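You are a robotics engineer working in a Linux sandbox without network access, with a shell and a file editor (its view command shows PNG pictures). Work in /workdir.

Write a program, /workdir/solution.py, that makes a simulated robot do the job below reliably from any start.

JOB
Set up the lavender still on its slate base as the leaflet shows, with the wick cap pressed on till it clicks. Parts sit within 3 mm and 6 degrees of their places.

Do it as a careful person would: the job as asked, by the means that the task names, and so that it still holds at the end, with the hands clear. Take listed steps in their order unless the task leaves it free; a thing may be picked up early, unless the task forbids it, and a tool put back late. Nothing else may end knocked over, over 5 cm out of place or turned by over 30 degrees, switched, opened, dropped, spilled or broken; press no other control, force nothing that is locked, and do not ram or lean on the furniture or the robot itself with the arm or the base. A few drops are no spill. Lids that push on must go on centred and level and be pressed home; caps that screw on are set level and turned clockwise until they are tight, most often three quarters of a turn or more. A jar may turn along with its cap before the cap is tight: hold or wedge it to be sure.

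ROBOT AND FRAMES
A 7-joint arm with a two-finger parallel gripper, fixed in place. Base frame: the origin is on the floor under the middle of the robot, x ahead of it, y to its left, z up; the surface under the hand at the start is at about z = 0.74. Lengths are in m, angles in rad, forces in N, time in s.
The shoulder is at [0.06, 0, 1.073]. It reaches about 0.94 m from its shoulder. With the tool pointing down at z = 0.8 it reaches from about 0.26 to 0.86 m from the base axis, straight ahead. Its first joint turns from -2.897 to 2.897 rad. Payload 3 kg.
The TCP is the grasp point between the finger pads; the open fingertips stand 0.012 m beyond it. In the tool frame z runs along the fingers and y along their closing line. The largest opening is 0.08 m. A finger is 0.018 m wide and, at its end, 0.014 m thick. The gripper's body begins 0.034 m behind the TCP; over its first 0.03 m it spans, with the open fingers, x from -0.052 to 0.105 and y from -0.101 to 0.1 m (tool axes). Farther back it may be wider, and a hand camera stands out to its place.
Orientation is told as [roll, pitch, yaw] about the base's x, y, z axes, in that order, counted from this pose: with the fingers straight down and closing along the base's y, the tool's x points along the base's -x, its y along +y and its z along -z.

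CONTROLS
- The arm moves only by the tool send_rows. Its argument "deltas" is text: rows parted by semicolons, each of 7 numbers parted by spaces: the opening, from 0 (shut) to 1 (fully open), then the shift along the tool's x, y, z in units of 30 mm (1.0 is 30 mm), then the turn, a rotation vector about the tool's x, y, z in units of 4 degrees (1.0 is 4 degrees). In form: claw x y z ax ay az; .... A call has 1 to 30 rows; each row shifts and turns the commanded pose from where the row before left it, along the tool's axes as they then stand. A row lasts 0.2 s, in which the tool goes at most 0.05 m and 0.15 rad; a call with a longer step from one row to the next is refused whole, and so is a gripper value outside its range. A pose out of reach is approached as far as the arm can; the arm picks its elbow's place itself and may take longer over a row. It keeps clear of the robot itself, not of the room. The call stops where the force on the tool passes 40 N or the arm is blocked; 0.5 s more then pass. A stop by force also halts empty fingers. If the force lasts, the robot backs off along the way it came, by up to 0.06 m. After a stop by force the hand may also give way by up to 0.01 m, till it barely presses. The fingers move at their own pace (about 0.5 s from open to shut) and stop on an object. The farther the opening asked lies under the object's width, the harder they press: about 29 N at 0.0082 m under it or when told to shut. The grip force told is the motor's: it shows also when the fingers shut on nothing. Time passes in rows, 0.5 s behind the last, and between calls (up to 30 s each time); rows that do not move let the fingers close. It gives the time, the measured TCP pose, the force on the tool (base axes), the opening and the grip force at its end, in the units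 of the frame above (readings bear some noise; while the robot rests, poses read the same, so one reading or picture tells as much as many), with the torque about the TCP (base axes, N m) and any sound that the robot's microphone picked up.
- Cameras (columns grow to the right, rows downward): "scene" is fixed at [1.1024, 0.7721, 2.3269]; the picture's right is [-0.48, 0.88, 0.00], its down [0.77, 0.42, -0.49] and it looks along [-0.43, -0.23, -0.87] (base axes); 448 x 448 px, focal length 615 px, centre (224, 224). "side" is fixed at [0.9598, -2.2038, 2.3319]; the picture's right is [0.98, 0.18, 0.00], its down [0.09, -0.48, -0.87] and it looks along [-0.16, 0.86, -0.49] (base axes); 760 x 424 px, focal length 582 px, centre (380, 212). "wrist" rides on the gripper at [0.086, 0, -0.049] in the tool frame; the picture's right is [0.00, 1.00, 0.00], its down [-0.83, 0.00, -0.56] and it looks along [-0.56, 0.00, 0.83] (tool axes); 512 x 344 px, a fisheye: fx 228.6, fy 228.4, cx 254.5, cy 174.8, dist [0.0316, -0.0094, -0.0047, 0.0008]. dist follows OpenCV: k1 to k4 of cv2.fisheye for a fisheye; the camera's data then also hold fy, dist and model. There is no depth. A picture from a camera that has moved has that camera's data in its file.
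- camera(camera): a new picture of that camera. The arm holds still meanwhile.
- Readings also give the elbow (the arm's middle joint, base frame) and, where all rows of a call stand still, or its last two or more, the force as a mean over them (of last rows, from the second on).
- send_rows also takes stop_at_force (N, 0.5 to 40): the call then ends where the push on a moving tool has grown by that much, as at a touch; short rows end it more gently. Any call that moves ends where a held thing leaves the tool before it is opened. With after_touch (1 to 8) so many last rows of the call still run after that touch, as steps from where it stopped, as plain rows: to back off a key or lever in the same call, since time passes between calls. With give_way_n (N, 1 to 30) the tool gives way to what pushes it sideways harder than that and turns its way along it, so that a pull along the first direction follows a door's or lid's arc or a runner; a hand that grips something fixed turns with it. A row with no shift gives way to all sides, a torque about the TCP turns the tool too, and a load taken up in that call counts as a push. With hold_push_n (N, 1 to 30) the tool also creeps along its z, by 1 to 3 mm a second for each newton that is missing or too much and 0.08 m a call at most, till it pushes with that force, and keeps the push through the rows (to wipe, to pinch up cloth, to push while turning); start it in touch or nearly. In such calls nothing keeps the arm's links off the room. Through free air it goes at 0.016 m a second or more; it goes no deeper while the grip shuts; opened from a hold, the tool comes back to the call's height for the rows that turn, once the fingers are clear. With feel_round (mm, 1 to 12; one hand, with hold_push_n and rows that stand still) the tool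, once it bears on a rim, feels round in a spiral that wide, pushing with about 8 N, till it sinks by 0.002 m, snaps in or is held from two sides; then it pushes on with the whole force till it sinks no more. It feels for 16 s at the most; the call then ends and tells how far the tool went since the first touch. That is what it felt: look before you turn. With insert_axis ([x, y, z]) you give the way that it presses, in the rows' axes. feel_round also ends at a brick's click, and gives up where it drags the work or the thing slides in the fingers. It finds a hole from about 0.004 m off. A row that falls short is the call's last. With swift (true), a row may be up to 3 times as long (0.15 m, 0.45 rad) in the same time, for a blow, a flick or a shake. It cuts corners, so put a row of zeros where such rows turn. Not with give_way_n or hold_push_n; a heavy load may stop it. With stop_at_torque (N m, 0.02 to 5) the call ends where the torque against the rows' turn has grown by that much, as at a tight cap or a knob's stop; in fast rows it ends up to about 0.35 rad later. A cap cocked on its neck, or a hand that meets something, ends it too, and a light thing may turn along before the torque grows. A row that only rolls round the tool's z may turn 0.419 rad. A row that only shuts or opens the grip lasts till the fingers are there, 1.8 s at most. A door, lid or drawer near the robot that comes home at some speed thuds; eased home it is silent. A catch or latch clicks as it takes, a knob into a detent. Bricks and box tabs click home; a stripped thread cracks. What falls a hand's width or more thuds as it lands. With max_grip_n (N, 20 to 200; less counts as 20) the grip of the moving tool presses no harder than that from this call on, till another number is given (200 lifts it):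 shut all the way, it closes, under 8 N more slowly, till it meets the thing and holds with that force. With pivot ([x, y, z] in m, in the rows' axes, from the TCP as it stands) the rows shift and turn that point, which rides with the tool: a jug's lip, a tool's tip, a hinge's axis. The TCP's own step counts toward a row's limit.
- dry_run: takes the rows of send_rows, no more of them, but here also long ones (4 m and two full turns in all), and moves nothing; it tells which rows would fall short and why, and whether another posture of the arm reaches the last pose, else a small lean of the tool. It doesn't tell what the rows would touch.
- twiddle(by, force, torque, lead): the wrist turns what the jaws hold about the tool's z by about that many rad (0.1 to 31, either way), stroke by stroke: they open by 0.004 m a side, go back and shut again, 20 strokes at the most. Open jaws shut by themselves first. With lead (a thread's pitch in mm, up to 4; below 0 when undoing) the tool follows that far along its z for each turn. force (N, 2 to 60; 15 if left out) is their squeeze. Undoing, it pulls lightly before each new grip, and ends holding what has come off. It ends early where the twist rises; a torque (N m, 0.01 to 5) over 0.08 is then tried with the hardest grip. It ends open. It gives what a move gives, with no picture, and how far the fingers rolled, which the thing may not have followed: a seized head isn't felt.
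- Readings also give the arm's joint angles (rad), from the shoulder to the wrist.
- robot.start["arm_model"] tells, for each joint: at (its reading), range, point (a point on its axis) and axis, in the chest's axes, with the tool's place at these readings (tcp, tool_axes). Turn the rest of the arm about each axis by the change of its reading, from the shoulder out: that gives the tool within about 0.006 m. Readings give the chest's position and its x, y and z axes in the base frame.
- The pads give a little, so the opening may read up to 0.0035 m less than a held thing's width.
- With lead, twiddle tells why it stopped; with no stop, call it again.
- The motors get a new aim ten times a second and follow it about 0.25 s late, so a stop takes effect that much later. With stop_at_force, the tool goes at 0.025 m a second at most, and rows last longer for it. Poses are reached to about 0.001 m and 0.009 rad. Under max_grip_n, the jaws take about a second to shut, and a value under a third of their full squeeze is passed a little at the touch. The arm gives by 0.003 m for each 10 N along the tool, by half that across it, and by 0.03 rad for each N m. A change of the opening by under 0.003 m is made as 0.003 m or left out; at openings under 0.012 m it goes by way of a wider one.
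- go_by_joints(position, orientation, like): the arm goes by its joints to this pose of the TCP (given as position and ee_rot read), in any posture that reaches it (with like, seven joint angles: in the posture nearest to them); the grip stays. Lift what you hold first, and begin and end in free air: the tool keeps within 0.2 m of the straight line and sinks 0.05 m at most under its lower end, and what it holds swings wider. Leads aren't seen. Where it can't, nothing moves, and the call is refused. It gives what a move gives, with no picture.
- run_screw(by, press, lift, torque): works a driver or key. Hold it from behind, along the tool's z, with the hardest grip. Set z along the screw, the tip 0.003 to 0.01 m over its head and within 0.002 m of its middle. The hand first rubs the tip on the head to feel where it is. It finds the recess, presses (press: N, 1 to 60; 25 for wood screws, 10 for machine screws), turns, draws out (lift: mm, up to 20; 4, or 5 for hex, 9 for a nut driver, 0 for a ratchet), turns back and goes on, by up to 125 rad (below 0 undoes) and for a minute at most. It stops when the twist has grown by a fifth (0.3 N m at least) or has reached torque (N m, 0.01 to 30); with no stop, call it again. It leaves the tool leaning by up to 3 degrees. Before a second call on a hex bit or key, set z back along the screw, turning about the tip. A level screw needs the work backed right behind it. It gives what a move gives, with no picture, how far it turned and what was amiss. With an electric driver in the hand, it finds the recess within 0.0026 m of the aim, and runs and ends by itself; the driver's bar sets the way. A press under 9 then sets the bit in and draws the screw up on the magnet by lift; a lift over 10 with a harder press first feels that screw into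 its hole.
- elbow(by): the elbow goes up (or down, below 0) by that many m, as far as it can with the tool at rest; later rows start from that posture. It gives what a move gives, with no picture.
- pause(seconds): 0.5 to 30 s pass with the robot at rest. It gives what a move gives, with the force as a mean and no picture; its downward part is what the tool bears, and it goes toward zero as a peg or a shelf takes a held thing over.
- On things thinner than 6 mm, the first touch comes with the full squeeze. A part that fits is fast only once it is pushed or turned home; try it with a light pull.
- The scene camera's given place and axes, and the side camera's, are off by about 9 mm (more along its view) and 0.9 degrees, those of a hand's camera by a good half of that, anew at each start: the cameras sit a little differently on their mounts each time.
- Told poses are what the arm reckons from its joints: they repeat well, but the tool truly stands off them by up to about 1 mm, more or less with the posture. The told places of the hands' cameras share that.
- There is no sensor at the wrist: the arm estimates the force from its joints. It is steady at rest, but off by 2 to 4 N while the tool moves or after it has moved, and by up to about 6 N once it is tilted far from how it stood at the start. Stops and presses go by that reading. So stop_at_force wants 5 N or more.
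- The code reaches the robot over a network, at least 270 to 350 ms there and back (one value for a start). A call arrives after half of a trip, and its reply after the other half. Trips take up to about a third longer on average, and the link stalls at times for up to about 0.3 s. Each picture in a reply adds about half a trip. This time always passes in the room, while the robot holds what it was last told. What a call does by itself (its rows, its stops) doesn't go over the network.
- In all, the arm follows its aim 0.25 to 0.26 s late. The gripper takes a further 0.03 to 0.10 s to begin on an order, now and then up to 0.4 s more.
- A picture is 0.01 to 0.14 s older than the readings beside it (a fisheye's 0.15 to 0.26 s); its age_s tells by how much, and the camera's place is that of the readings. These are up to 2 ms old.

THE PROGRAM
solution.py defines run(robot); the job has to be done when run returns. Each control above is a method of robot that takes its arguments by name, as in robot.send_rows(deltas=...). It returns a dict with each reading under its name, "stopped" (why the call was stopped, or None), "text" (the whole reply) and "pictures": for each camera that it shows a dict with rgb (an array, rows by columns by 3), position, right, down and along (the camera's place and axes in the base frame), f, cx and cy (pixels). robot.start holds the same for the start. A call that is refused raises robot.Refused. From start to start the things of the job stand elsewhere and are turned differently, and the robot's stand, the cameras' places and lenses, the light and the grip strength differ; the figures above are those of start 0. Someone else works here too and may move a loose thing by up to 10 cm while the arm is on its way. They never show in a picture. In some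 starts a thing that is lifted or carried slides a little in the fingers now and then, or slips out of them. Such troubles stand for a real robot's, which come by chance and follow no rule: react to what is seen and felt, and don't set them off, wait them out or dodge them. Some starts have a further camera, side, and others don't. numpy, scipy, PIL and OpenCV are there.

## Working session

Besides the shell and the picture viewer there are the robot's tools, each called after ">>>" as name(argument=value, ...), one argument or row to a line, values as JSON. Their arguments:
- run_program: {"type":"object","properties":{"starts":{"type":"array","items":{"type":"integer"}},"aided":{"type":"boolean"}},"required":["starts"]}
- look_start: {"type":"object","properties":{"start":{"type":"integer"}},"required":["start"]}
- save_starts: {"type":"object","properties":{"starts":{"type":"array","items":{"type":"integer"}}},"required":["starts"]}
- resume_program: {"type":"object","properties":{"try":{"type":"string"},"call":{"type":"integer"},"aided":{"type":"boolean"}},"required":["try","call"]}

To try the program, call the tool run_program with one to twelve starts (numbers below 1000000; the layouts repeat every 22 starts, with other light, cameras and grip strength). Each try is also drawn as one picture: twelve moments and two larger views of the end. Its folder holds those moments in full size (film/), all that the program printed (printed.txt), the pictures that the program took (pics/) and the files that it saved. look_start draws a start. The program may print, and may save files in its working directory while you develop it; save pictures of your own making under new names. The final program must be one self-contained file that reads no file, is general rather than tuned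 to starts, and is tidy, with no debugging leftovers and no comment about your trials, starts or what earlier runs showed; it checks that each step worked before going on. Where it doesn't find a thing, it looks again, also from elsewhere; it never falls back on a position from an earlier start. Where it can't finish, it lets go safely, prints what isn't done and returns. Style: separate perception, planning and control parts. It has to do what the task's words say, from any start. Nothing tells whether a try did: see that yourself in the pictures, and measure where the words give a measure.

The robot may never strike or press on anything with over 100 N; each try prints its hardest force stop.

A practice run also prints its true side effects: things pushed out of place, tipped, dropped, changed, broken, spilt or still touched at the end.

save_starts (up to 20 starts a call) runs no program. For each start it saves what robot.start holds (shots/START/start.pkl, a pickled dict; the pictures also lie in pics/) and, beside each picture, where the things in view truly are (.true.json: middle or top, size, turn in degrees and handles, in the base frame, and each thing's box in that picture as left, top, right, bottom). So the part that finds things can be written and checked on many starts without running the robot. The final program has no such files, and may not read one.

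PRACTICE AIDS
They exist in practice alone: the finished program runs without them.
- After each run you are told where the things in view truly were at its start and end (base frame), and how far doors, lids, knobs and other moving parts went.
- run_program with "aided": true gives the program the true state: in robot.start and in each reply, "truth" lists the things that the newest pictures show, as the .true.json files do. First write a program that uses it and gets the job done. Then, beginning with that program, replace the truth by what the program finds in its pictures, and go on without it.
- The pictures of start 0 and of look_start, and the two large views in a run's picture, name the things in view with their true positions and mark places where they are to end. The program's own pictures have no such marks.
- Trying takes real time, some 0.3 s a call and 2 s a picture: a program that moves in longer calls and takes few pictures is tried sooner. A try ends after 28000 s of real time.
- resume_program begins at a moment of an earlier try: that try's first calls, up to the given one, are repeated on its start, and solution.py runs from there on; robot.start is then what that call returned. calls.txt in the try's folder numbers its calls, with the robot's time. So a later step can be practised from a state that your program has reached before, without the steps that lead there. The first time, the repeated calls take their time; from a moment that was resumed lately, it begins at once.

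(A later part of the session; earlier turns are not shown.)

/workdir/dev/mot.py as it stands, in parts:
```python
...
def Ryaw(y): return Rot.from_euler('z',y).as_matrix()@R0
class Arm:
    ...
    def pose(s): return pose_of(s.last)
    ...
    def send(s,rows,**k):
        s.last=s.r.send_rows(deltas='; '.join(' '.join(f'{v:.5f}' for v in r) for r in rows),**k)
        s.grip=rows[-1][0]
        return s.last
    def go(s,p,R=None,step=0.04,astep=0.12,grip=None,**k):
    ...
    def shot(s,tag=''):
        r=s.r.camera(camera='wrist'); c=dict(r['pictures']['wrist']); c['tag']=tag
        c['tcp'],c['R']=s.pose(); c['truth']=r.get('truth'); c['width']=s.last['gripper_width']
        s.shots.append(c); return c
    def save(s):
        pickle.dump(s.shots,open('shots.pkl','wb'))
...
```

View /workdir/view/m.png

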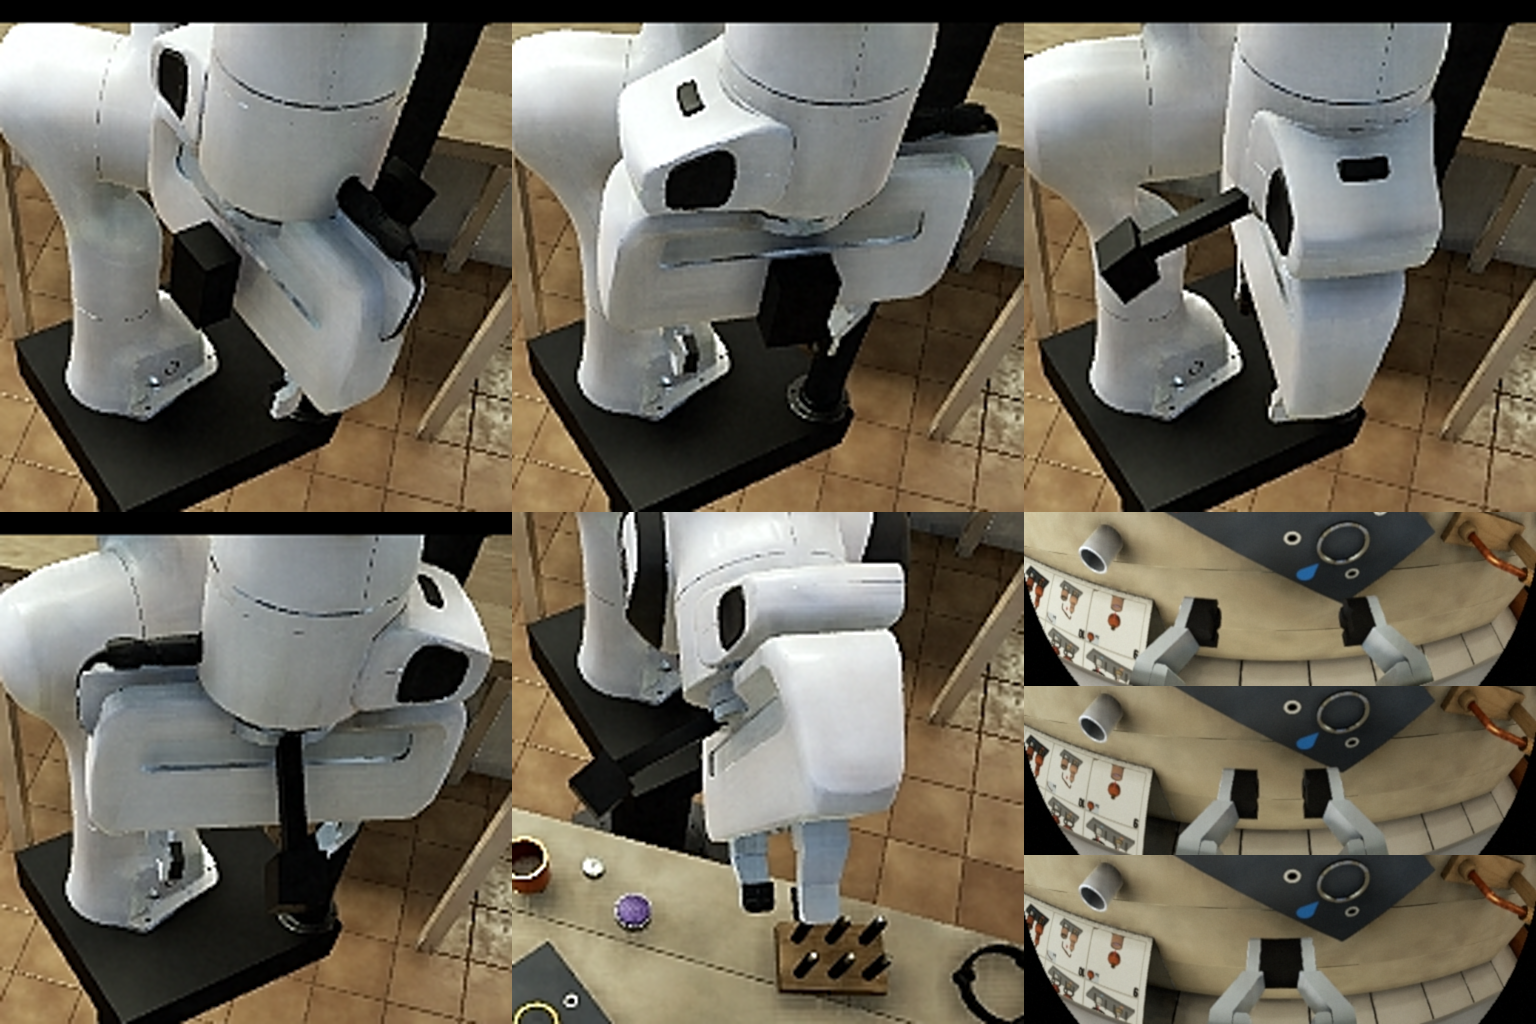

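```bash
cd /workdir && cat > dev/e4.py <<'EOF'
def polar(r,az,z): return np.array([0.06+r*np.cos(az),r*np.sin(az),z])
def run(robot):
    a=Arm(robot)
    slate=[t for t in robot.start['truth'] if t['name']=='slate base'][0]
    p=a.pose()[0]
    a.go([p[0],p[1],1.06])
    for r,azs in ((0.42,(0,24,48,72,96)),(0.62,(92,70,48,26,4))):
        for az in np.radians(azs):
            a.go(polar(r,az,1.04),Ryaw(az)); a.shot('survey')
    c=np.array(slate['centre']); az=np.arctan2(c[1],c[0]-0.06); r=min(np.hypot(c[1],c[0]-0.06),0.66)
    a.go(polar(r-0.05,az,1.0),Ryaw(az))
    for dr,z,dy,tilt in ((-0.03,0.9,-1.4,0),(0,0.9,0,0.35),(-0.05,0.9,0,-0.15),(0,0.9,1.5,0),(0,0.9,3.0,0),(0.0,0.92,3.0,-0.3)):
        a.go(polar(r+dr,az,z),Ryaw(az+dy)@Rot.from_euler('y',tilt).as_matrix()); a.send([[1,0,0,0,0,0,0]]*2); a.shot('cal')
    a.save()
EOF
cat dev/geo.py dev/mot.py dev/e4.py > solution.py
```

```text
(no output)
```

>>> run_program(
  starts=[0,1,2,3,4,5,6,7,8,9],
  aided=true,
)

```text
start 0: the program ran to its end; ended at 62 s after 40 calls; force stops 0; side effects: none; picture: runs/007_start0/film.png
truly, at the start (base frame, m): slate base middle [0.445, 0.445, 0.751], turned -45.0 degrees; iron leg middle [0.066, 0.529, 0.785], turned -40.0 degrees; iron leg middle [0.097, 0.503, 0.785], turned -40.0 degrees; iron leg middle [0.128, 0.478, 0.785], turned -40.0 degrees; iron leg middle [0.094, 0.563, 0.785], turned -40.0 degrees; iron leg middle [0.125, 0.537, 0.785], turned -40.0 degrees; iron leg middle [0.156, 0.512, 0.785], turned -40.0 degrees; trivet ring middle [0.57, 0.557, 0.747], turned -56.0 degrees; trivet ring middle [0.167, 0.676, 0.747], turned -53.0 degrees; spirit burner middle [0.347, 0.274, 0.755], turned -140.0 degrees; small beaker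 middle [0.275, 0.413, 0.761], turned -58.0 degrees; copper boiler middle [0.595, 0.241, 0.777], turned -44.0 degrees; copper column middle [0.443, 0.265, 0.766], turned -130.0 degrees; lavender cartridge middle [0.382, 0.338, 0.753], turned -99.0 degrees; onion head middle [0.773, 0.174, 0.77], turned -69.0 degrees; cooling bucket middle [0.562, 0.043, 0.775], turned 105.0 degrees
truly, at the end (base frame, m): slate base middle [0.445, 0.445, 0.751], turned -45.0 degrees; iron leg middle [0.066, 0.529, 0.785], turned -40.0 degrees; iron leg middle [0.097, 0.503, 0.785], turned -40.0 degrees; iron leg middle [0.128, 0.478, 0.785], turned -40.0 degrees; iron leg middle [0.094, 0.563, 0.785], turned -40.0 degrees; iron leg middle [0.125, 0.537, 0.785], turned -40.0 degrees; iron leg middle [0.156, 0.512, 0.785], turned -40.0 degrees; trivet ring middle [0.57, 0.557, 0.747], turned -56.0 degrees; trivet ring middle [0.167, 0.676, 0.747], turned -53.0 degrees; spirit burner middle [0.347, 0.274, 0.755], turned -140.0 degrees; small beaker middle [0.275, 0.413, 0.761], turned -58.0 degrees; copper boiler middle [0.595, 0.241, 0.777], turned -44.0 degrees; copper column middle [0.443, 0.265, 0.766], turned -130.0 degrees; lavender cartridge middle [0.382, 0.338, 0.753], turned -99.0 degrees; onion head middle [0.773, 0.174, 0.77], turned -69.0 degrees; cooling bucket middle [0.562, 0.043, 0.775], turned 105.0 degrees
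t 4.4
go [0.4437 0.1708 1.04  ] err [-0.2  0.4 -0.5] [-0.2   0.04 -0.28] F [-1.0, -1.3, -0.2] w 0.08 0.0 j [0.812, -0.374, -0.379, 2.522, -0.168, 0.977, 0.138] t 6.9
go [0.341  0.3121 1.04  ] err [-0.7 -0.8  0.1] [ 0.09 -0.08  0.19] F [-0.6, -2.3, -0.2] w 0.08 0.0 j [1.021, -0.36, -0.178, 2.531, -0.075, 0.965, 0.056] t 9.4
go [0.1898 0.3994 1.04  ] err [-0.1 -0.5  0.9] [ 0.13 -0.16 -0.09] F [-0.1, -1.9, -0.4] w 0.08 0.0 j [1.255, -0.354, 0.002, 2.529, 0.0, 0.962, 0.002] t 11.9
go [0.0161 0.4177 1.04  ] err [-0.3 -1.   0.7] [-0.14  0.27  0.31] F [-0.1, -1.8, 0.6] w 0.08 0.0 j [1.494, -0.356, 0.175, 2.525, 0.08, 0.972, -0.068] t 14.6
go [0.0384 0.6196 1.04  ] err [1.1 1.5 0. ] [ 0.12 -0.28 -0.21] F [-0.8, -1.0, -0.6] w 0.08 0.0 j [1.421, 0.25, 0.201, 1.829, -0.061, 1.066, 0.044] t 17.4
go [0.2721 0.5826 1.04  ] err [-1.1 -0.3 -0.3] [0.03 0.42 0.19] F [-1.3, -0.5, 1.1] w 0.08 0.1 j [1.227, 0.241, -0.007, 1.833, 0.01, 1.068, -0.009] t 20.2
go [0.4749 0.4607 1.04  ] err [ 0.3 -0.1  0.8] [0.08 0.09 0.13] F [0.1, -3.4, 0.7] w 0.08 0.1 j [1.045, 0.248, -0.227, 1.831, 0.065, 1.07, -0.045] t 22.9
go [0.6173 0.2718 1.04  ] err [-0.4 -1.   0.8] [-0.1  -0.05 -0.16] F [-0.3, -0.7, 0.0] w 0.08 0.1 j [0.798, 0.255, -0.375, 1.833, 0.103, 1.073, -0.065] t 25.5
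go [0.6785 0.0432 1.04  ] err [-0.7  0.2  0.8] [ 0.3  -0.15 -0.1 ] F [-0.6, -1.7, 1.0] w 0.08 0.0 j [0.592, 0.278, -0.571, 1.834, 0.176, 1.075, -0.113] t 28.1
go [0.4123 0.4072 1.    ] err [-0.3  0.1 -2.8] [-0.26 -0.3   0.08] F [0.0, -3.0, -0.5] w 0.08 0.0 j [0.99, 0.059, -0.131, 2.199, 0.0, 0.883, 0.0] t 32.1
go [0.4254 0.4223 0.9   ] err [ 0.2 -0.7 -0.6] [-0.21 -0.01 -0.15] F [-1.2, -1.9, -0.7] w 0.08 0.0 j [1.134, 0.288, -0.279, 2.187, 0.119, 0.684, 1.319] t 35.5
go [0.445 0.445 0.9  ] err [ 0.4 -0.   0.6] [0.05 0.32 0.16] F [-0.4, -1.3, 1.1] w 0.08 0.0 j [0.92, 0.522, -0.072, 1.74, 0.04, 1.234, -0.03] t 40.9
go [0.4123 0.4072 0.9   ] err [ 0.1 -0.2 -0.2] [-0.02 -0.2  -0.06] F [0.7, -0.5, 0.1] w 0.08 0.0 j [0.934, 0.192, -0.073, 2.372, 0.023, 0.426, -0.012] t 44.8
go [0.445 0.445 0.9  ] err [-0.5 -0.4 -0.5] [0.16 0.16 0.2 ] F [-1.3, -2.9, -1.2] w 0.08 0.0 j [0.726, 0.353, 0.134, 2.075, -0.065, 0.719, -1.461] t 50.2
go [0.445 0.445 0.9  ] err [-0.1  0.8  0.4] [-0.13 -0.11 -0.14] F [-0.4, -0.9, 0.1] w 0.08 0.1 j [0.476, 0.377, 0.393, 2.068, -0.216, 0.733, -2.848] t 55.8
go [0.445 0.445 0.92 ] err [0.2 0.1 0.2] [0.24 0.14 0.01] F [-1.3, -0.9, 0.2] w 0.08 0.0 j [0.51, 0.489, 0.379, 1.789, -0.133, 1.194, -2.916] t 59.4

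start 1: the program ran to its end; ended at 60 s after 40 calls; force stops 0; side effects: none; picture: runs/007_start1/film.png
truly, at the start (base frame, m): slate base middle [0.401, 0.514, 0.751], turned 99.0 degrees; iron leg middle [0.023, 0.532, 0.785], turned -30.0 degrees; iron leg middle [0.058, 0.512, 0.785], turned -30.0 degrees; iron leg middle [0.092, 0.492, 0.785], turned -30.0 degrees; iron leg middle [0.045, 0.57, 0.785], turned -30.0 degrees; iron leg middle [0.079, 0.55, 0.785], turned -30.0 degrees; iron leg middle [0.114, 0.53, 0.785], turned -30.0 degrees; trivet ring middle [-0.094, 0.654, 0.747], turned -132.0 degrees; trivet ring middle [0.055, 0.827, 0.747], turned 115.0 degrees; spirit burner middle [0.196, 0.639, 0.755], turned -35.0 degrees; small beaker middle [0.586, 0.413, 0.761], turned 46.0 degrees; copper boiler middle [0.515, 0.232, 0.777], turned -100.0 degrees; copper column middle [0.338, 0.259, 0.766], turned 64.0 degrees; lavender cartridge middle [0.248, 0.369, 0.753], turned 165.0 degrees; onion head middle [0.404, 0.113, 0.77], turned 109.0 degrees; cooling bucket middle [0.594, 0.001, 0.775], turned 176.0 degrees
truly, at the end (base frame, m): slate base middle [0.401, 0.514, 0.751], turned 99.0 degrees; iron leg middle [0.023, 0.532, 0.785], turned -30.0 degrees; iron leg middle [0.058, 0.512, 0.785], turned -30.0 degrees; iron leg middle [0.092, 0.492, 0.785], turned -30.0 degrees; iron leg middle [0.045, 0.57, 0.785], turned -30.0 degrees; iron leg middle [0.079, 0.55, 0.785], turned -30.0 degrees; iron leg middle [0.114, 0.53, 0.785], turned -30.0 degrees; trivet ring middle [-0.094, 0.654, 0.747], turned -132.0 degrees; trivet ring middle [0.055, 0.827, 0.747], turned 115.0 degrees; spirit burner middle [0.196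, 0.639, 0.755], turned -35.0 degrees; small beaker middle [0.586, 0.413, 0.761], turned 46.0 degrees; copper boiler middle [0.515, 0.232, 0.777], turned -100.0 degrees; copper column middle [0.338, 0.259, 0.766], turned 64.0 degrees; lavender cartridge middle [0.248, 0.369, 0.753], turned 165.0 degrees; onion head middle [0.404, 0.113, 0.77], turned 109.0 degrees; cooling bucket middle [0.594, 0.001, 0.775], turned 176.0 degrees
 2.517, -0.302, 1.005, 0.237] t 5.4
go [0.4437 0.1708 1.04  ] err [ 0.2  1.2 -0.1] [-0.1  -0.05  0.01] F [-1.4, 1.1, 1.4] w 0.08 0.0 j [0.911, -0.389, -0.473, 2.52, -0.213, 0.981, 0.169] t 8.0
go [0.341  0.3121 1.04  ] err [-0.4 -0.2 -1.2] [-0.35 -0.38 -0.1 ] F [1.7, 1.4, 0.5] w 0.08 0.1 j [1.145, -0.363, -0.295, 2.527, -0.136, 0.969, 0.112] t 10.3
go [0.1898 0.3994 1.04  ] err [-0.1 -0.1  1.2] [-0.07  0.14  0.31] F [1.7, 0.9, 1.6] w 0.08 0.1 j [1.386, -0.353, -0.126, 2.524, -0.052, 0.97, 0.037] t 12.8
go [0.0161 0.4177 1.04  ] err [0.5 0.2 0.5] [ 0.17  0.02 -0.03] F [0.5, 0.9, 0.5] w 0.08 0.0 j [1.616, -0.353, 0.058, 2.527, 0.024, 0.962, -0.019] t 15.1
go [0.0384 0.6196 1.04  ] err [1.2 1.  0.4] [ 0.22  0.18 -0.21] F [1.8, 1.2, 0.1] w 0.08 0.0 j [1.536, 0.243, 0.072, 1.831, -0.016, 1.065, 0.012] t 17.7
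go [0.2721 0.5826 1.04  ] err [ 0.  -0.5  0.9] [-0.04 -0.11 -0.21] F [0.1, 0.1, 0.4] w 0.08 0.0 j [1.342, 0.243, -0.129, 1.833, 0.033, 1.07, -0.019] t 20.4
go [0.4749 0.4607 1.04  ] err [0.2 0.4 0.5] [ 0.09 -0.08  0.07] F [0.4, 2.3, 0.8] w 0.08 0.1 j [1.148, 0.257, -0.339, 1.831, 0.096, 1.07, -0.065] t 23.1
go [0.6173 0.2718 1.04  ] err [ 0.4  0.8 -0.3] [0.   0.   0.13] F [-0.7, 0.7, 2.4] w 0.08 0.0 j [0.89, 0.272, -0.475, 1.827, 0.14, 1.075, -0.093] t 25.7
go [0.6785 0.0432 1.04  ] err [ 0.2 -0.9  0.1] [0.09 0.29 0.18] F [0.8, 2.0, -1.1] w 0.08 0.1 j [0.66, 0.302, -0.651, 1.822, 0.206, 1.091, -0.14] t 28.4
go [0.3734 0.4723 1.    ] err [ 0.8  2.3 -2.7] [-0.46 -0.38 -0.23] F [0.7, 0.1, 1.3] w 0.08 0.1 j [1.234, 0.15, -0.253, 2.082, 0.035, 0.92, -0.019] t 32.6
go [0.3844 0.489  0.9   ] err [0.1 0.4 0.4] [ 0.09  0.21 -0.23] F [0.4, 0.6, 0.8] w 0.08 0.1 j [1.353, 0.37, -0.377, 2.075, 0.206, 0.731, 1.265] t 35.9
go [0.401 0.514 0.9  ] err [0.1 0.2 0.4] [ 0.19 -0.13 -0.12] F [0.2, 2.2, -0.2] w 0.08 0.0 j [1.101, 0.606, -0.141, 1.606, 0.079, 1.283, -0.047] t 40.9
go [0.3734 0.4723 0.9   ] err [ 0.  -0.7  0.4] [-0.06 -0.09 -0.02] F [0.1, 0.8, 0.7] w 0.08 0.0 j [1.131, 0.257, -0.141, 2.271, 0.072, 0.466, -0.049] t 44.6
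go [0.401 0.514 0.9  ] err [0.1 0.4 0. ] [ 0.29 -0.    0.23] F [0.7, 1.0, 0.7] w 0.08 0.1 j [0.89, 0.422, 0.099, 1.962, -0.054, 0.757, -1.468] t 50.0
go [0.401 0.514 0.9  ] err [0.2 0.5 0.4] [-0.17  0.07 -0.11] F [0.8, 2.8, 0.2] w 0.08 0.1 j [0.665, 0.447, 0.339, 1.95, -0.208, 0.782, -2.861] t 55.1
go [0.401 0.514 0.92 ] err [-0.1 -0.6 -0.3] [ 0.04 -0.04  0.01] F [0.2, 3.3, 1.1] w 0.08 0.0 j [0.674, 0.569, 0.356, 1.656, -0.148, 1.248, -2.909] t 58.4

start 2: the program ran to its end; ended at 56 s after 40 calls; force stops 0; side effects: none; picture: runs/007_start2/film.png
truly, at the start (base frame, m): slate base middle [0.498, 0.524, 0.751], turned 135.0 degrees; iron leg middle [0.14, 0.471, 0.785], turned -47.0 degrees; iron leg middle [0.167, 0.441, 0.785], turned -47.0 degrees; iron leg middle [0.145, 0.53, 0.785], turned -47.0 degrees; iron leg middle [0.172, 0.501, 0.785], turned -47.0 degrees; iron leg middle [0.2, 0.471, 0.785], turned -47.0 degrees; trivet ring middle [0.234, 0.637, 0.747], turned -57.0 degrees; trivet ring middle [0.082, 0.762, 0.747], turned -152.0 degrees; spirit burner middle [0.387, 0.174, 0.755], turned 110.0 degrees; small beaker middle [0.523, 0.281, 0.761], turned -23.0 degrees; copper boiler middle [0.701, 0.353, 0.777], turned 163.0 degrees; copper column middle [0.474, 0.217, 0.766], turned 44.0 degrees; lavender cartridge middle [0.349, 0.473, 0.753], turned -66.0 degrees; onion head middle [0.533, 0.059, 0.77], turned -35.0 degrees; cooling bucket middle [0.665, 0.023, 0.775], turned 134.0 degrees; cooling coil middle [0.795, 0.197, 0.783], turned 95.0 degrees
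truly, at the end (base frame, m): slate base middle [0.498, 0.524, 0.751], turned 135.0 degrees; iron leg middle [0.113, 0.5, 0.785], turned -47.0 degrees; iron leg middle [0.14, 0.471, 0.785], turned -47.0 degrees; iron leg middle [0.167, 0.441, 0.785], turned -47.0 degrees; iron leg middle [0.145, 0.53, 0.785], turned -47.0 degrees; iron leg middle [0.172, 0.501, 0.785], turned -47.0 degrees; iron leg middle [0.2, 0.471, 0.785], turned -47.0 degrees; trivet ring middle [0.234, 0.637, 0.747], turned -57.0 degrees; trivet ring middle [0.082, 0.762, 0.747], turned -152.0 degrees; spirit burner middle [0.387, 0.174, 0.755], turned 110.0 degrees; small beaker middle [0.523, 0.281, 0.761], turned -23.0 degrees; copper boiler middle [0.701, 0.353, 0.777], turned 163.0 degrees; copper column middle [0.474, 0.217, 0.766], turned 44.0 degrees; lavender cartridge middle [0.349, 0.473, 0.753], turned -66.0 degrees; onion head middle [0.533, 0.059, 0.77], turned -35.0 degrees; cooling bucket middle [0.665, 0.023, 0.775], turned 134.0 degrees
t 3.6
go [0.4437 0.1708 1.04  ] err [-0.6  0.2 -0.1] [ 0.15 -0.06 -0.11] F [0.0, -0.6, 1.6] w 0.08 0.0 j [0.653, -0.361, -0.227, 2.529, -0.094, 0.965, 0.077] t 5.9
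go [0.341  0.3121 1.04  ] err [-0.3  0.7  0.3] [-0.36 -0.06 -0.1 ] F [-0.2, -1.8, 0.0] w 0.08 0.0 j [0.864, -0.346, -0.023, 2.522, -0.016, 0.969, 0.016] t 8.1
go [0.1898 0.3994 1.04  ] err [-0.3 -1.4  0.5] [0.07 0.22 0.08] F [-0.1, 0.1, -0.3] w 0.08 0.1 j [1.11, -0.358, 0.14, 2.531, 0.063, 0.967, -0.052] t 10.5
go [0.0161 0.4177 1.04  ] err [0.1 0.3 0.4] [-0.1  -0.13  0.09] F [0.3, 0.5, 1.2] w 0.08 0.0 j [1.321, -0.368, 0.344, 2.522, 0.145, 0.976, -0.115] t 12.8
go [0.0384 0.6196 1.04  ] err [-0.2  0.3  0.8] [0.11 0.   0.19] F [0.4, 0.2, 2.0] w 0.08 0.0 j [1.257, 0.258, 0.38, 1.831, -0.106, 1.072, 0.068] t 15.2
go [0.2721 0.5826 1.04  ] err [ 0.4 -0.9 -0.4] [ 0.14  0.38 -0.1 ] F [-1.4, 0.0, 0.3] w 0.08 0.2 j [1.073, 0.243, 0.157, 1.836, -0.035, 1.066, 0.023] t 17.6
go [0.4749 0.4607 1.04  ] err [ 0.4 -1.3  1. ] [0.24 0.09 0.01] F [-0.6, -0.5, 1.0] w 0.08 0.1 j [0.836, 0.237, 0.0, 1.836, 0.003, 1.066, -0.003] t 19.9
go [0.6173 0.2718 1.04  ] err [-1.5  0.2  2.2] [-0.18 -0.41 -0.28] F [-1.0, -0.3, 0.9] w 0.08 0.1 j [0.606, 0.237, -0.161, 1.838, 0.037, 1.065, -0.017] t 22.3
go [0.6785 0.0432 1.04  ] err [ 0.6 -0.5 -0.5] [-0.01  0.11  0.01] F [-0.4, 0.4, 0.3] w 0.08 0.1 j [0.414, 0.262, -0.375, 1.827, 0.108, 1.073, -0.072] t 24.7
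go [0.4512 0.468  1.    ] err [-0.1 -0.7  0.6] [0.11 0.13 0.2 ] F [-0.2, 0.4, 0.6] w 0.08 0.1 j [0.874, 0.251, -0.002, 1.925, 0.005, 0.963, -0.009] t 29.3
go [0.464  0.4834 0.9   ] err [-0.1  1.2 -0.4] [-0.14 -0.25  0.03] F [-0.6, -1.3, 1.1] w 0.08 0.1 j [1.028, 0.461, -0.161, 1.901, 0.094, 0.785, 1.342] t 33.2
go [0.4833 0.5064 0.9   ] err [-0.6 -0.6  0.3] [0.18 0.13 0.  ] F [0.1, 0.4, 1.6] w 0.08 0.1 j [0.826, 0.747, 0.068, 1.36, -0.042, 1.388, 0.021] t 38.0
go [0.4512 0.468  0.9   ] err [ 0.1 -0.3  0.1] [ 0.22 -0.18 -0.2 ] F [0.9, -1.5, 0.6] w 0.08 0.0 j [0.799, 0.358, 0.075, 2.114, -0.052, 0.518, 0.04] t 41.5
go [0.4833 0.5064 0.9   ] err [ 0.2  0.3 -1.4] [-0.37  0.03  0.43] F [-1.3, -0.8, -0.2] w 0.08 0.1 j [0.593, 0.564, 0.318, 1.761, -0.227, 0.859, -1.367] t 46.5
go [0.4833 0.5064 0.9   ] err [-0.1  0.5  0.3] [-0.05 -0.2  -0.02] F [-0.6, 0.6, 1.9] w 0.08 0.0 j [0.356, 0.625, 0.593, 1.756, -0.438, 0.894, -2.733] t 51.5
go [0.4833 0.5064 0.92  ] err [0.2 0.  0.4] [0.13 0.43 0.09] F [1.0, 1.0, 1.0] w 0.08 0.1 j [0.428, 0.777, 0.595, 1.403, -0.342, 1.384, -2.817] t 54.5

start 3: the program ran to its end; ended at 64 s after 40 calls; force stops 0; side effects: none; picture: runs/007_start3/film.png
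truly, at the start (base frame, m): slate base middle [0.429, 0.462, 0.751], turned -48.0 degrees; iron leg middle [0.128, 0.525, 0.785], turned -46.0 degrees; iron leg middle [0.156, 0.496, 0.785], turned -46.0 degrees; iron leg middle [0.184, 0.467, 0.785], turned -46.0 degrees; iron leg middle [0.16, 0.556, 0.785], turned -46.0 degrees; iron leg middle [0.188, 0.527, 0.785], turned -46.0 degrees; iron leg middle [0.215, 0.498, 0.785], turned -46.0 degrees; trivet ring middle [0.229, 0.648, 0.747], turned -42.0 degrees; trivet ring middle [0.023, 0.658, 0.747], turned -162.0 degrees; spirit burner middle [0.536, 0.624, 0.755], turned -99.0 degrees; small beaker middle [0.482, 0.584, 0.761], turned 55.0 degrees; copper boiler middle [0.593, 0.291, 0.777], turned 151.0 degrees; copper column middle [0.373, 0.316, 0.766], turned -149.0 degrees; lavender cartridge middle [0.661, 0.411, 0.753], turned -177.0 degrees; onion head middle [0.492, 0.125, 0.77], turned -79.0 degrees; cooling bucket middle [0.682, 0.031, 0.775], turned -144.0 degrees
truly, at the end (base frame, m): slate base middle [0.429, 0.462, 0.751], turned -48.0 degrees; iron leg middle [0.128, 0.525, 0.785], turned -46.0 degrees; iron leg middle [0.156, 0.496, 0.785], turned -46.0 degrees; iron leg middle [0.184, 0.467, 0.785], turned -46.0 degrees; iron leg middle [0.16, 0.556, 0.785], turned -46.0 degrees; iron leg middle [0.188, 0.527, 0.785], turned -46.0 degrees; iron leg middle [0.215, 0.498, 0.785], turned -46.0 degrees; trivet ring middle [0.229, 0.648, 0.747], turned -42.0 degrees; trivet ring middle [0.023, 0.658, 0.747], turned -162.0 degrees; spirit burner middle [0.536, 0.624, 0.755], turned -99.0 degrees; small beaker middle [0.482, 0.584, 0.761], turned 55.0 degrees; copper boiler middle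 [0.593, 0.291, 0.777], turned 151.0 degrees; copper column middle [0.373, 0.316, 0.766], turned -149.0 degrees; lavender cartridge middle [0.661, 0.411, 0.753], turned -177.0 degrees; onion head middle [0.492, 0.125, 0.77], turned -79.0 degrees; cooling bucket middle [0.682, 0.031, 0.775], turned -144.0 degrees
1708 1.04  ] err [-0.4  1.6 -0.6] [-0.26 -0.12  0.01] F [-2.8, -0.8, 0.6] w 0.08 0.1 j [1.03, -0.414, -0.583, 2.519, -0.274, 0.993, 0.22] t 7.7
go [0.341  0.3121 1.04  ] err [ 0.1 -0.4  0.5] [ 0.19  0.21 -0.1 ] F [-0.3, -3.0, 1.4] w 0.08 0.1 j [1.267, -0.384, -0.417, 2.524, -0.178, 0.979, 0.141] t 10.4
go [0.1898 0.3994 1.04  ] err [ 0.1 -1.1 -0.2] [-0.04 -0.11  0.08] F [-1.0, -0.3, 0.5] w 0.08 0.2 j [1.503, -0.361, -0.239, 2.529, -0.103, 0.967, 0.08] t 13.0
go [0.0161 0.4177 1.04  ] err [-0.4  0.1  0.1] [-0.02 -0.4  -0.09] F [-0.6, -2.1, -1.5] w 0.08 0.0 j [1.733, -0.347, -0.052, 2.524, -0.03, 0.967, 0.026] t 15.5
go [0.0384 0.6196 1.04  ] err [ 0.4  0.2 -0.5] [0.15 0.52 0.19] F [-2.2, -1.6, 0.5] w 0.08 0.0 j [1.709, 0.243, -0.115, 1.834, 0.042, 1.063, -0.031] t 18.4
go [0.2721 0.5826 1.04  ] err [ 0.  -0.8  0.5] [ 0.15  0.07 -0.27] F [-3.6, -1.3, -0.3] w 0.08 0.1 j [1.51, 0.25, -0.312, 1.836, 0.089, 1.066, -0.054] t 21.0
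go [0.4749 0.4607 1.04  ] err [0.  0.8 1.2] [-0.33  0.06  0.19] F [-2.8, -1.5, -0.8] w 0.08 0.1 j [1.239, 0.269, -0.438, 1.82, 0.122, 1.084, -0.084] t 23.6
go [0.6173 0.2718 1.04  ] err [-0.1  1.3  0.6] [ 0.13 -0.26  0.01] F [-1.0, -1.3, -0.7] w 0.08 0.0 j [1.026, 0.291, -0.627, 1.831, 0.192, 1.077, -0.124] t 27.0
go [0.6785 0.0432 1.04  ] err [-0.2 -1.3  0.8] [ 0.05  0.18 -0.1 ] F [-1.3, -0.9, 0.7] w 0.08 0.0 j [0.778, 0.33, -0.789, 1.824, 0.264, 1.098, -0.175] t 29.8
go [0.3978 0.4229 1.    ] err [-0.1 -0.8 -1.7] [ 0.02 -0.16  0.24] F [-1.5, -1.4, 0.0] w 0.08 0.0 j [1.225, 0.066, -0.332, 2.19, 0.024, 0.888, -0.023] t 34.5
go [0.4103 0.4386 0.9   ] err [0.1 0.4 0.1] [-0.16 -0.04 -0.28] F [-1.0, -0.4, -0.8] w 0.08 0.1 j [1.398, 0.325, -0.504, 2.169, 0.237, 0.7, 1.243] t 38.5
go [0.429 0.462 0.9  ] err [ 0.2 -0.6  0.2] [-0.18  0.14  0.52] F [-1.4, -1.5, 0.7] w 0.08 0.0 j [1.121, 0.543, -0.258, 1.726, 0.127, 1.246, -0.094] t 43.9
go [0.3978 0.4229 0.9   ] err [-0.2  0.5  0.4] [ 0.38 -0.16 -0.26] F [-2.3, 0.1, 0.6] w 0.08 0.0 j [1.173, 0.202, -0.264, 2.363, 0.122, 0.426, -0.082] t 47.6
go [0.429 0.462 0.9  ] err [-0.1 -0.7 -0.3] [-0.08  0.08  0.01] F [-2.9, -1.3, -0.4] w 0.08 0.2 j [0.939, 0.356, -0.045, 2.063, 0.024, 0.726, -1.518] t 53.0
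go [0.429 0.462 0.9  ] err [0.2 0.2 0.2] [-0.09 -0.24  0.42] F [-2.5, -0.9, -0.1] w 0.08 0.0 j [0.754, 0.36, 0.147, 2.063, -0.086, 0.723, -2.95] t 58.4
go [0.429 0.462 0.92 ] err [-0.6 -0.7 -0.6] [0.08 0.08 0.27] F [-2.0, -1.4, -1.2] w 0.08 0.0 j [0.738, 0.469, 0.168, 1.782, -0.035, 1.192, -2.986] t 61.8

start 4: the program ran to its end; ended at 59 s after 40 calls; force stops 0; side effects: none; picture: runs/007_start4/film.png
truly, at the start (base frame, m): slate base middle [0.448, 0.445, 0.751], turned -37.0 degrees; iron leg middle [0.148, 0.549, 0.785], turned -51.0 degrees; iron leg middle [0.173, 0.518, 0.785], turned -51.0 degrees; iron leg middle [0.198, 0.486, 0.785], turned -51.0 degrees; iron leg middle [0.183, 0.576, 0.785], turned -51.0 degrees; iron leg middle [0.208, 0.545, 0.785], turned -51.0 degrees; iron leg middle [0.233, 0.514, 0.785], turned -51.0 degrees; trivet ring middle [0.283, 0.632, 0.747], turned -49.0 degrees; trivet ring middle [0.043, 0.708, 0.747], turned 42.0 degrees; spirit burner middle [0.136, 0.654, 0.755], turned 5.0 degrees; small beaker middle [0.554, 0.584, 0.761], turned -33.0 degrees; copper boiler middle [0.626, 0.286, 0.777], turned -45.0 degrees; copper column middle [0.499, 0.196, 0.766], turned 156.0 degrees; lavender cartridge middle [0.363, 0.336, 0.753], turned -71.0 degrees; onion head middle [0.688, 0.457, 0.77], turned 37.0 degrees; cooling bucket middle [0.685, 0.094, 0.775], turned 82.0 degrees
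truly, at the end (base frame, m): slate base middle [0.448, 0.445, 0.751], turned -37.0 degrees; iron leg middle [0.148, 0.549, 0.785], turned -51.0 degrees; iron leg middle [0.173, 0.518, 0.785], turned -51.0 degrees; iron leg middle [0.198, 0.486, 0.785], turned -51.0 degrees; iron leg middle [0.183, 0.576, 0.785], turned -51.0 degrees; iron leg middle [0.208, 0.545, 0.785], turned -51.0 degrees; iron leg middle [0.233, 0.514, 0.785], turned -51.0 degrees; trivet ring middle [0.283, 0.632, 0.747], turned -49.0 degrees; trivet ring middle [0.043, 0.708, 0.747], turned 42.0 degrees; spirit burner middle [0.136, 0.654, 0.755], turned 5.0 degrees; small beaker middle [0.554, 0.584, 0.761], turned -33.0 degrees; copper boiler middle [0.626, 0.286, 0.777], turned -45.0 degrees; copper column middle [0.499, 0.196, 0.766], turned 156.0 degrees; lavender cartridge middle [0.363, 0.336, 0.753], turned -71.0 degrees; onion head middle [0.688, 0.457, 0.77], turned 37.0 degrees; cooling bucket middle [0.685, 0.094, 0.775], turned 82.0 degrees
 ] err [-0.7  1.1 -0.5] [-0.15  0.06  0.12] F [-0.4, 1.0, -0.2] w 0.0801 0.0 j [0.845, -0.379, -0.408, 2.524, -0.18, 0.979, 0.143] t 6.8
go [0.341  0.3121 1.04  ] err [ 0.2 -0.1 -0.5] [ 0.13 -0.11  0.01] F [0.0, 0.8, 0.1] w 0.0801 0.1 j [1.051, -0.358, -0.206, 2.529, -0.089, 0.962, 0.07] t 9.2
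go [0.1898 0.3994 1.04  ] err [0.8 0.1 0.2] [-0.24  0.2  -0.21] F [-0.4, 2.1, -0.8] w 0.0801 0.0 j [1.286, -0.346, -0.031, 2.522, -0.01, 0.97, 0.01] t 11.8
go [0.0161 0.4177 1.04  ] err [-0.4 -1.  -0.6] [ 0.34 -0.48  0.31] F [-1.0, 2.1, -1.4] w 0.0801 0.1 j [1.52, -0.358, 0.154, 2.534, 0.056, 0.958, -0.047] t 14.3
go [0.0384 0.6196 1.04  ] err [0.6 0.5 0.2] [-0.24  0.39 -0.27] F [-1.6, 1.1, -1.9] w 0.0801 0.0 j [1.497, 0.248, 0.113, 1.826, -0.023, 1.075, 0.017] t 16.9
go [0.2721 0.5826 1.04  ] err [ 0.7 -0.  -0.1] [ 0.05 -0.2   0.02] F [-1.9, -1.0, -0.8] w 0.0801 0.2 j [1.244, 0.243, -0.024, 1.833, 0.002, 1.065, -0.002] t 19.8
go [0.4749 0.4607 1.04  ] err [-0.1 -0.6 -0.4] [0.31 0.18 0.19] F [-0.7, 2.5, 0.1] w 0.0801 0.1 j [1.059, 0.248, -0.243, 1.836, 0.073, 1.066, -0.052] t 22.3
go [0.6173 0.2718 1.04  ] err [-0.3  0.   1.3] [-0.31 -0.02 -0.1 ] F [-2.7, 2.8, 0.1] w 0.0801 0.1 j [0.812, 0.26, -0.389, 1.827, 0.105, 1.077, -0.066] t 25.0
go [0.6785 0.0432 1.04  ] err [-0.1  0.2 -0.1] [0.28 0.13 0.01] F [-2.3, 0.5, 0.2] w 0.0801 0.0 j [0.595, 0.284, -0.578, 1.827, 0.18, 1.082, -0.119] t 27.6
go [0.4151 0.4073 1.    ] err [-0.5  0.9 -2.8] [-0.34 -0.39 -0.1 ] F [0.4, 2.6, -1.1] w 0.0801 0.0 j [0.997, 0.066, -0.14, 2.19, 0.002, 0.887, 0.003] t 31.4
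go [0.4283 0.4224 0.9   ] err [ 0.4 -0.3  0.5] [ 0.1  -0.06  0.02] F [-1.2, 1.3, -1.4] w 0.0801 0.1 j [1.147, 0.293, -0.295, 2.18, 0.133, 0.684, 1.307] t 34.7
go [0.448 0.445 0.9  ] err [ 1.3 -0.5 -0.8] [0.09 0.28 0.09] F [-1.8, 0.0, -1.4] w 0.0801 0.1 j [0.93, 0.531, -0.091, 1.73, 0.051, 1.236, -0.037] t 39.7
go [0.4151 0.4073 0.9   ] err [-0.2  0.1  0.4] [-0.04  0.04 -0.21] F [-0.7, 1.1, -1.7] w 0.0801 0.1 j [0.949, 0.195, -0.091, 2.363, 0.038, 0.436, -0.023] t 43.4
go [0.448 0.445 0.9  ] err [-0.7  0.  -0.1] [-0.2  -0.2   0.25] F [0.1, 1.9, -1.4] w 0.0801 0.0 j [0.761, 0.354, 0.098, 2.068, -0.058, 0.721, -1.463] t 48.6
go [0.448 0.445 0.9  ] err [ 0.3  0.2 -0.6] [0.01 0.16 0.31] F [0.0, 1.7, -1.3] w 0.0801 0.1 j [0.534, 0.375, 0.326, 2.063, -0.173, 0.731, -2.889] t 53.9
go [0.448 0.445 0.92 ] err [-0.4  0.   0.8] [ 0.03 -0.2  -0.28] F [-0.7, 0.9, -0.1] w 0.0801 0.1 j [0.541, 0.485, 0.342, 1.782, -0.12, 1.197, -2.918] t 57.1

start 5: the program ran to its end; ended at 66 s after 40 calls; force stops 0; side effects: none; picture: runs/007_start5/film.png
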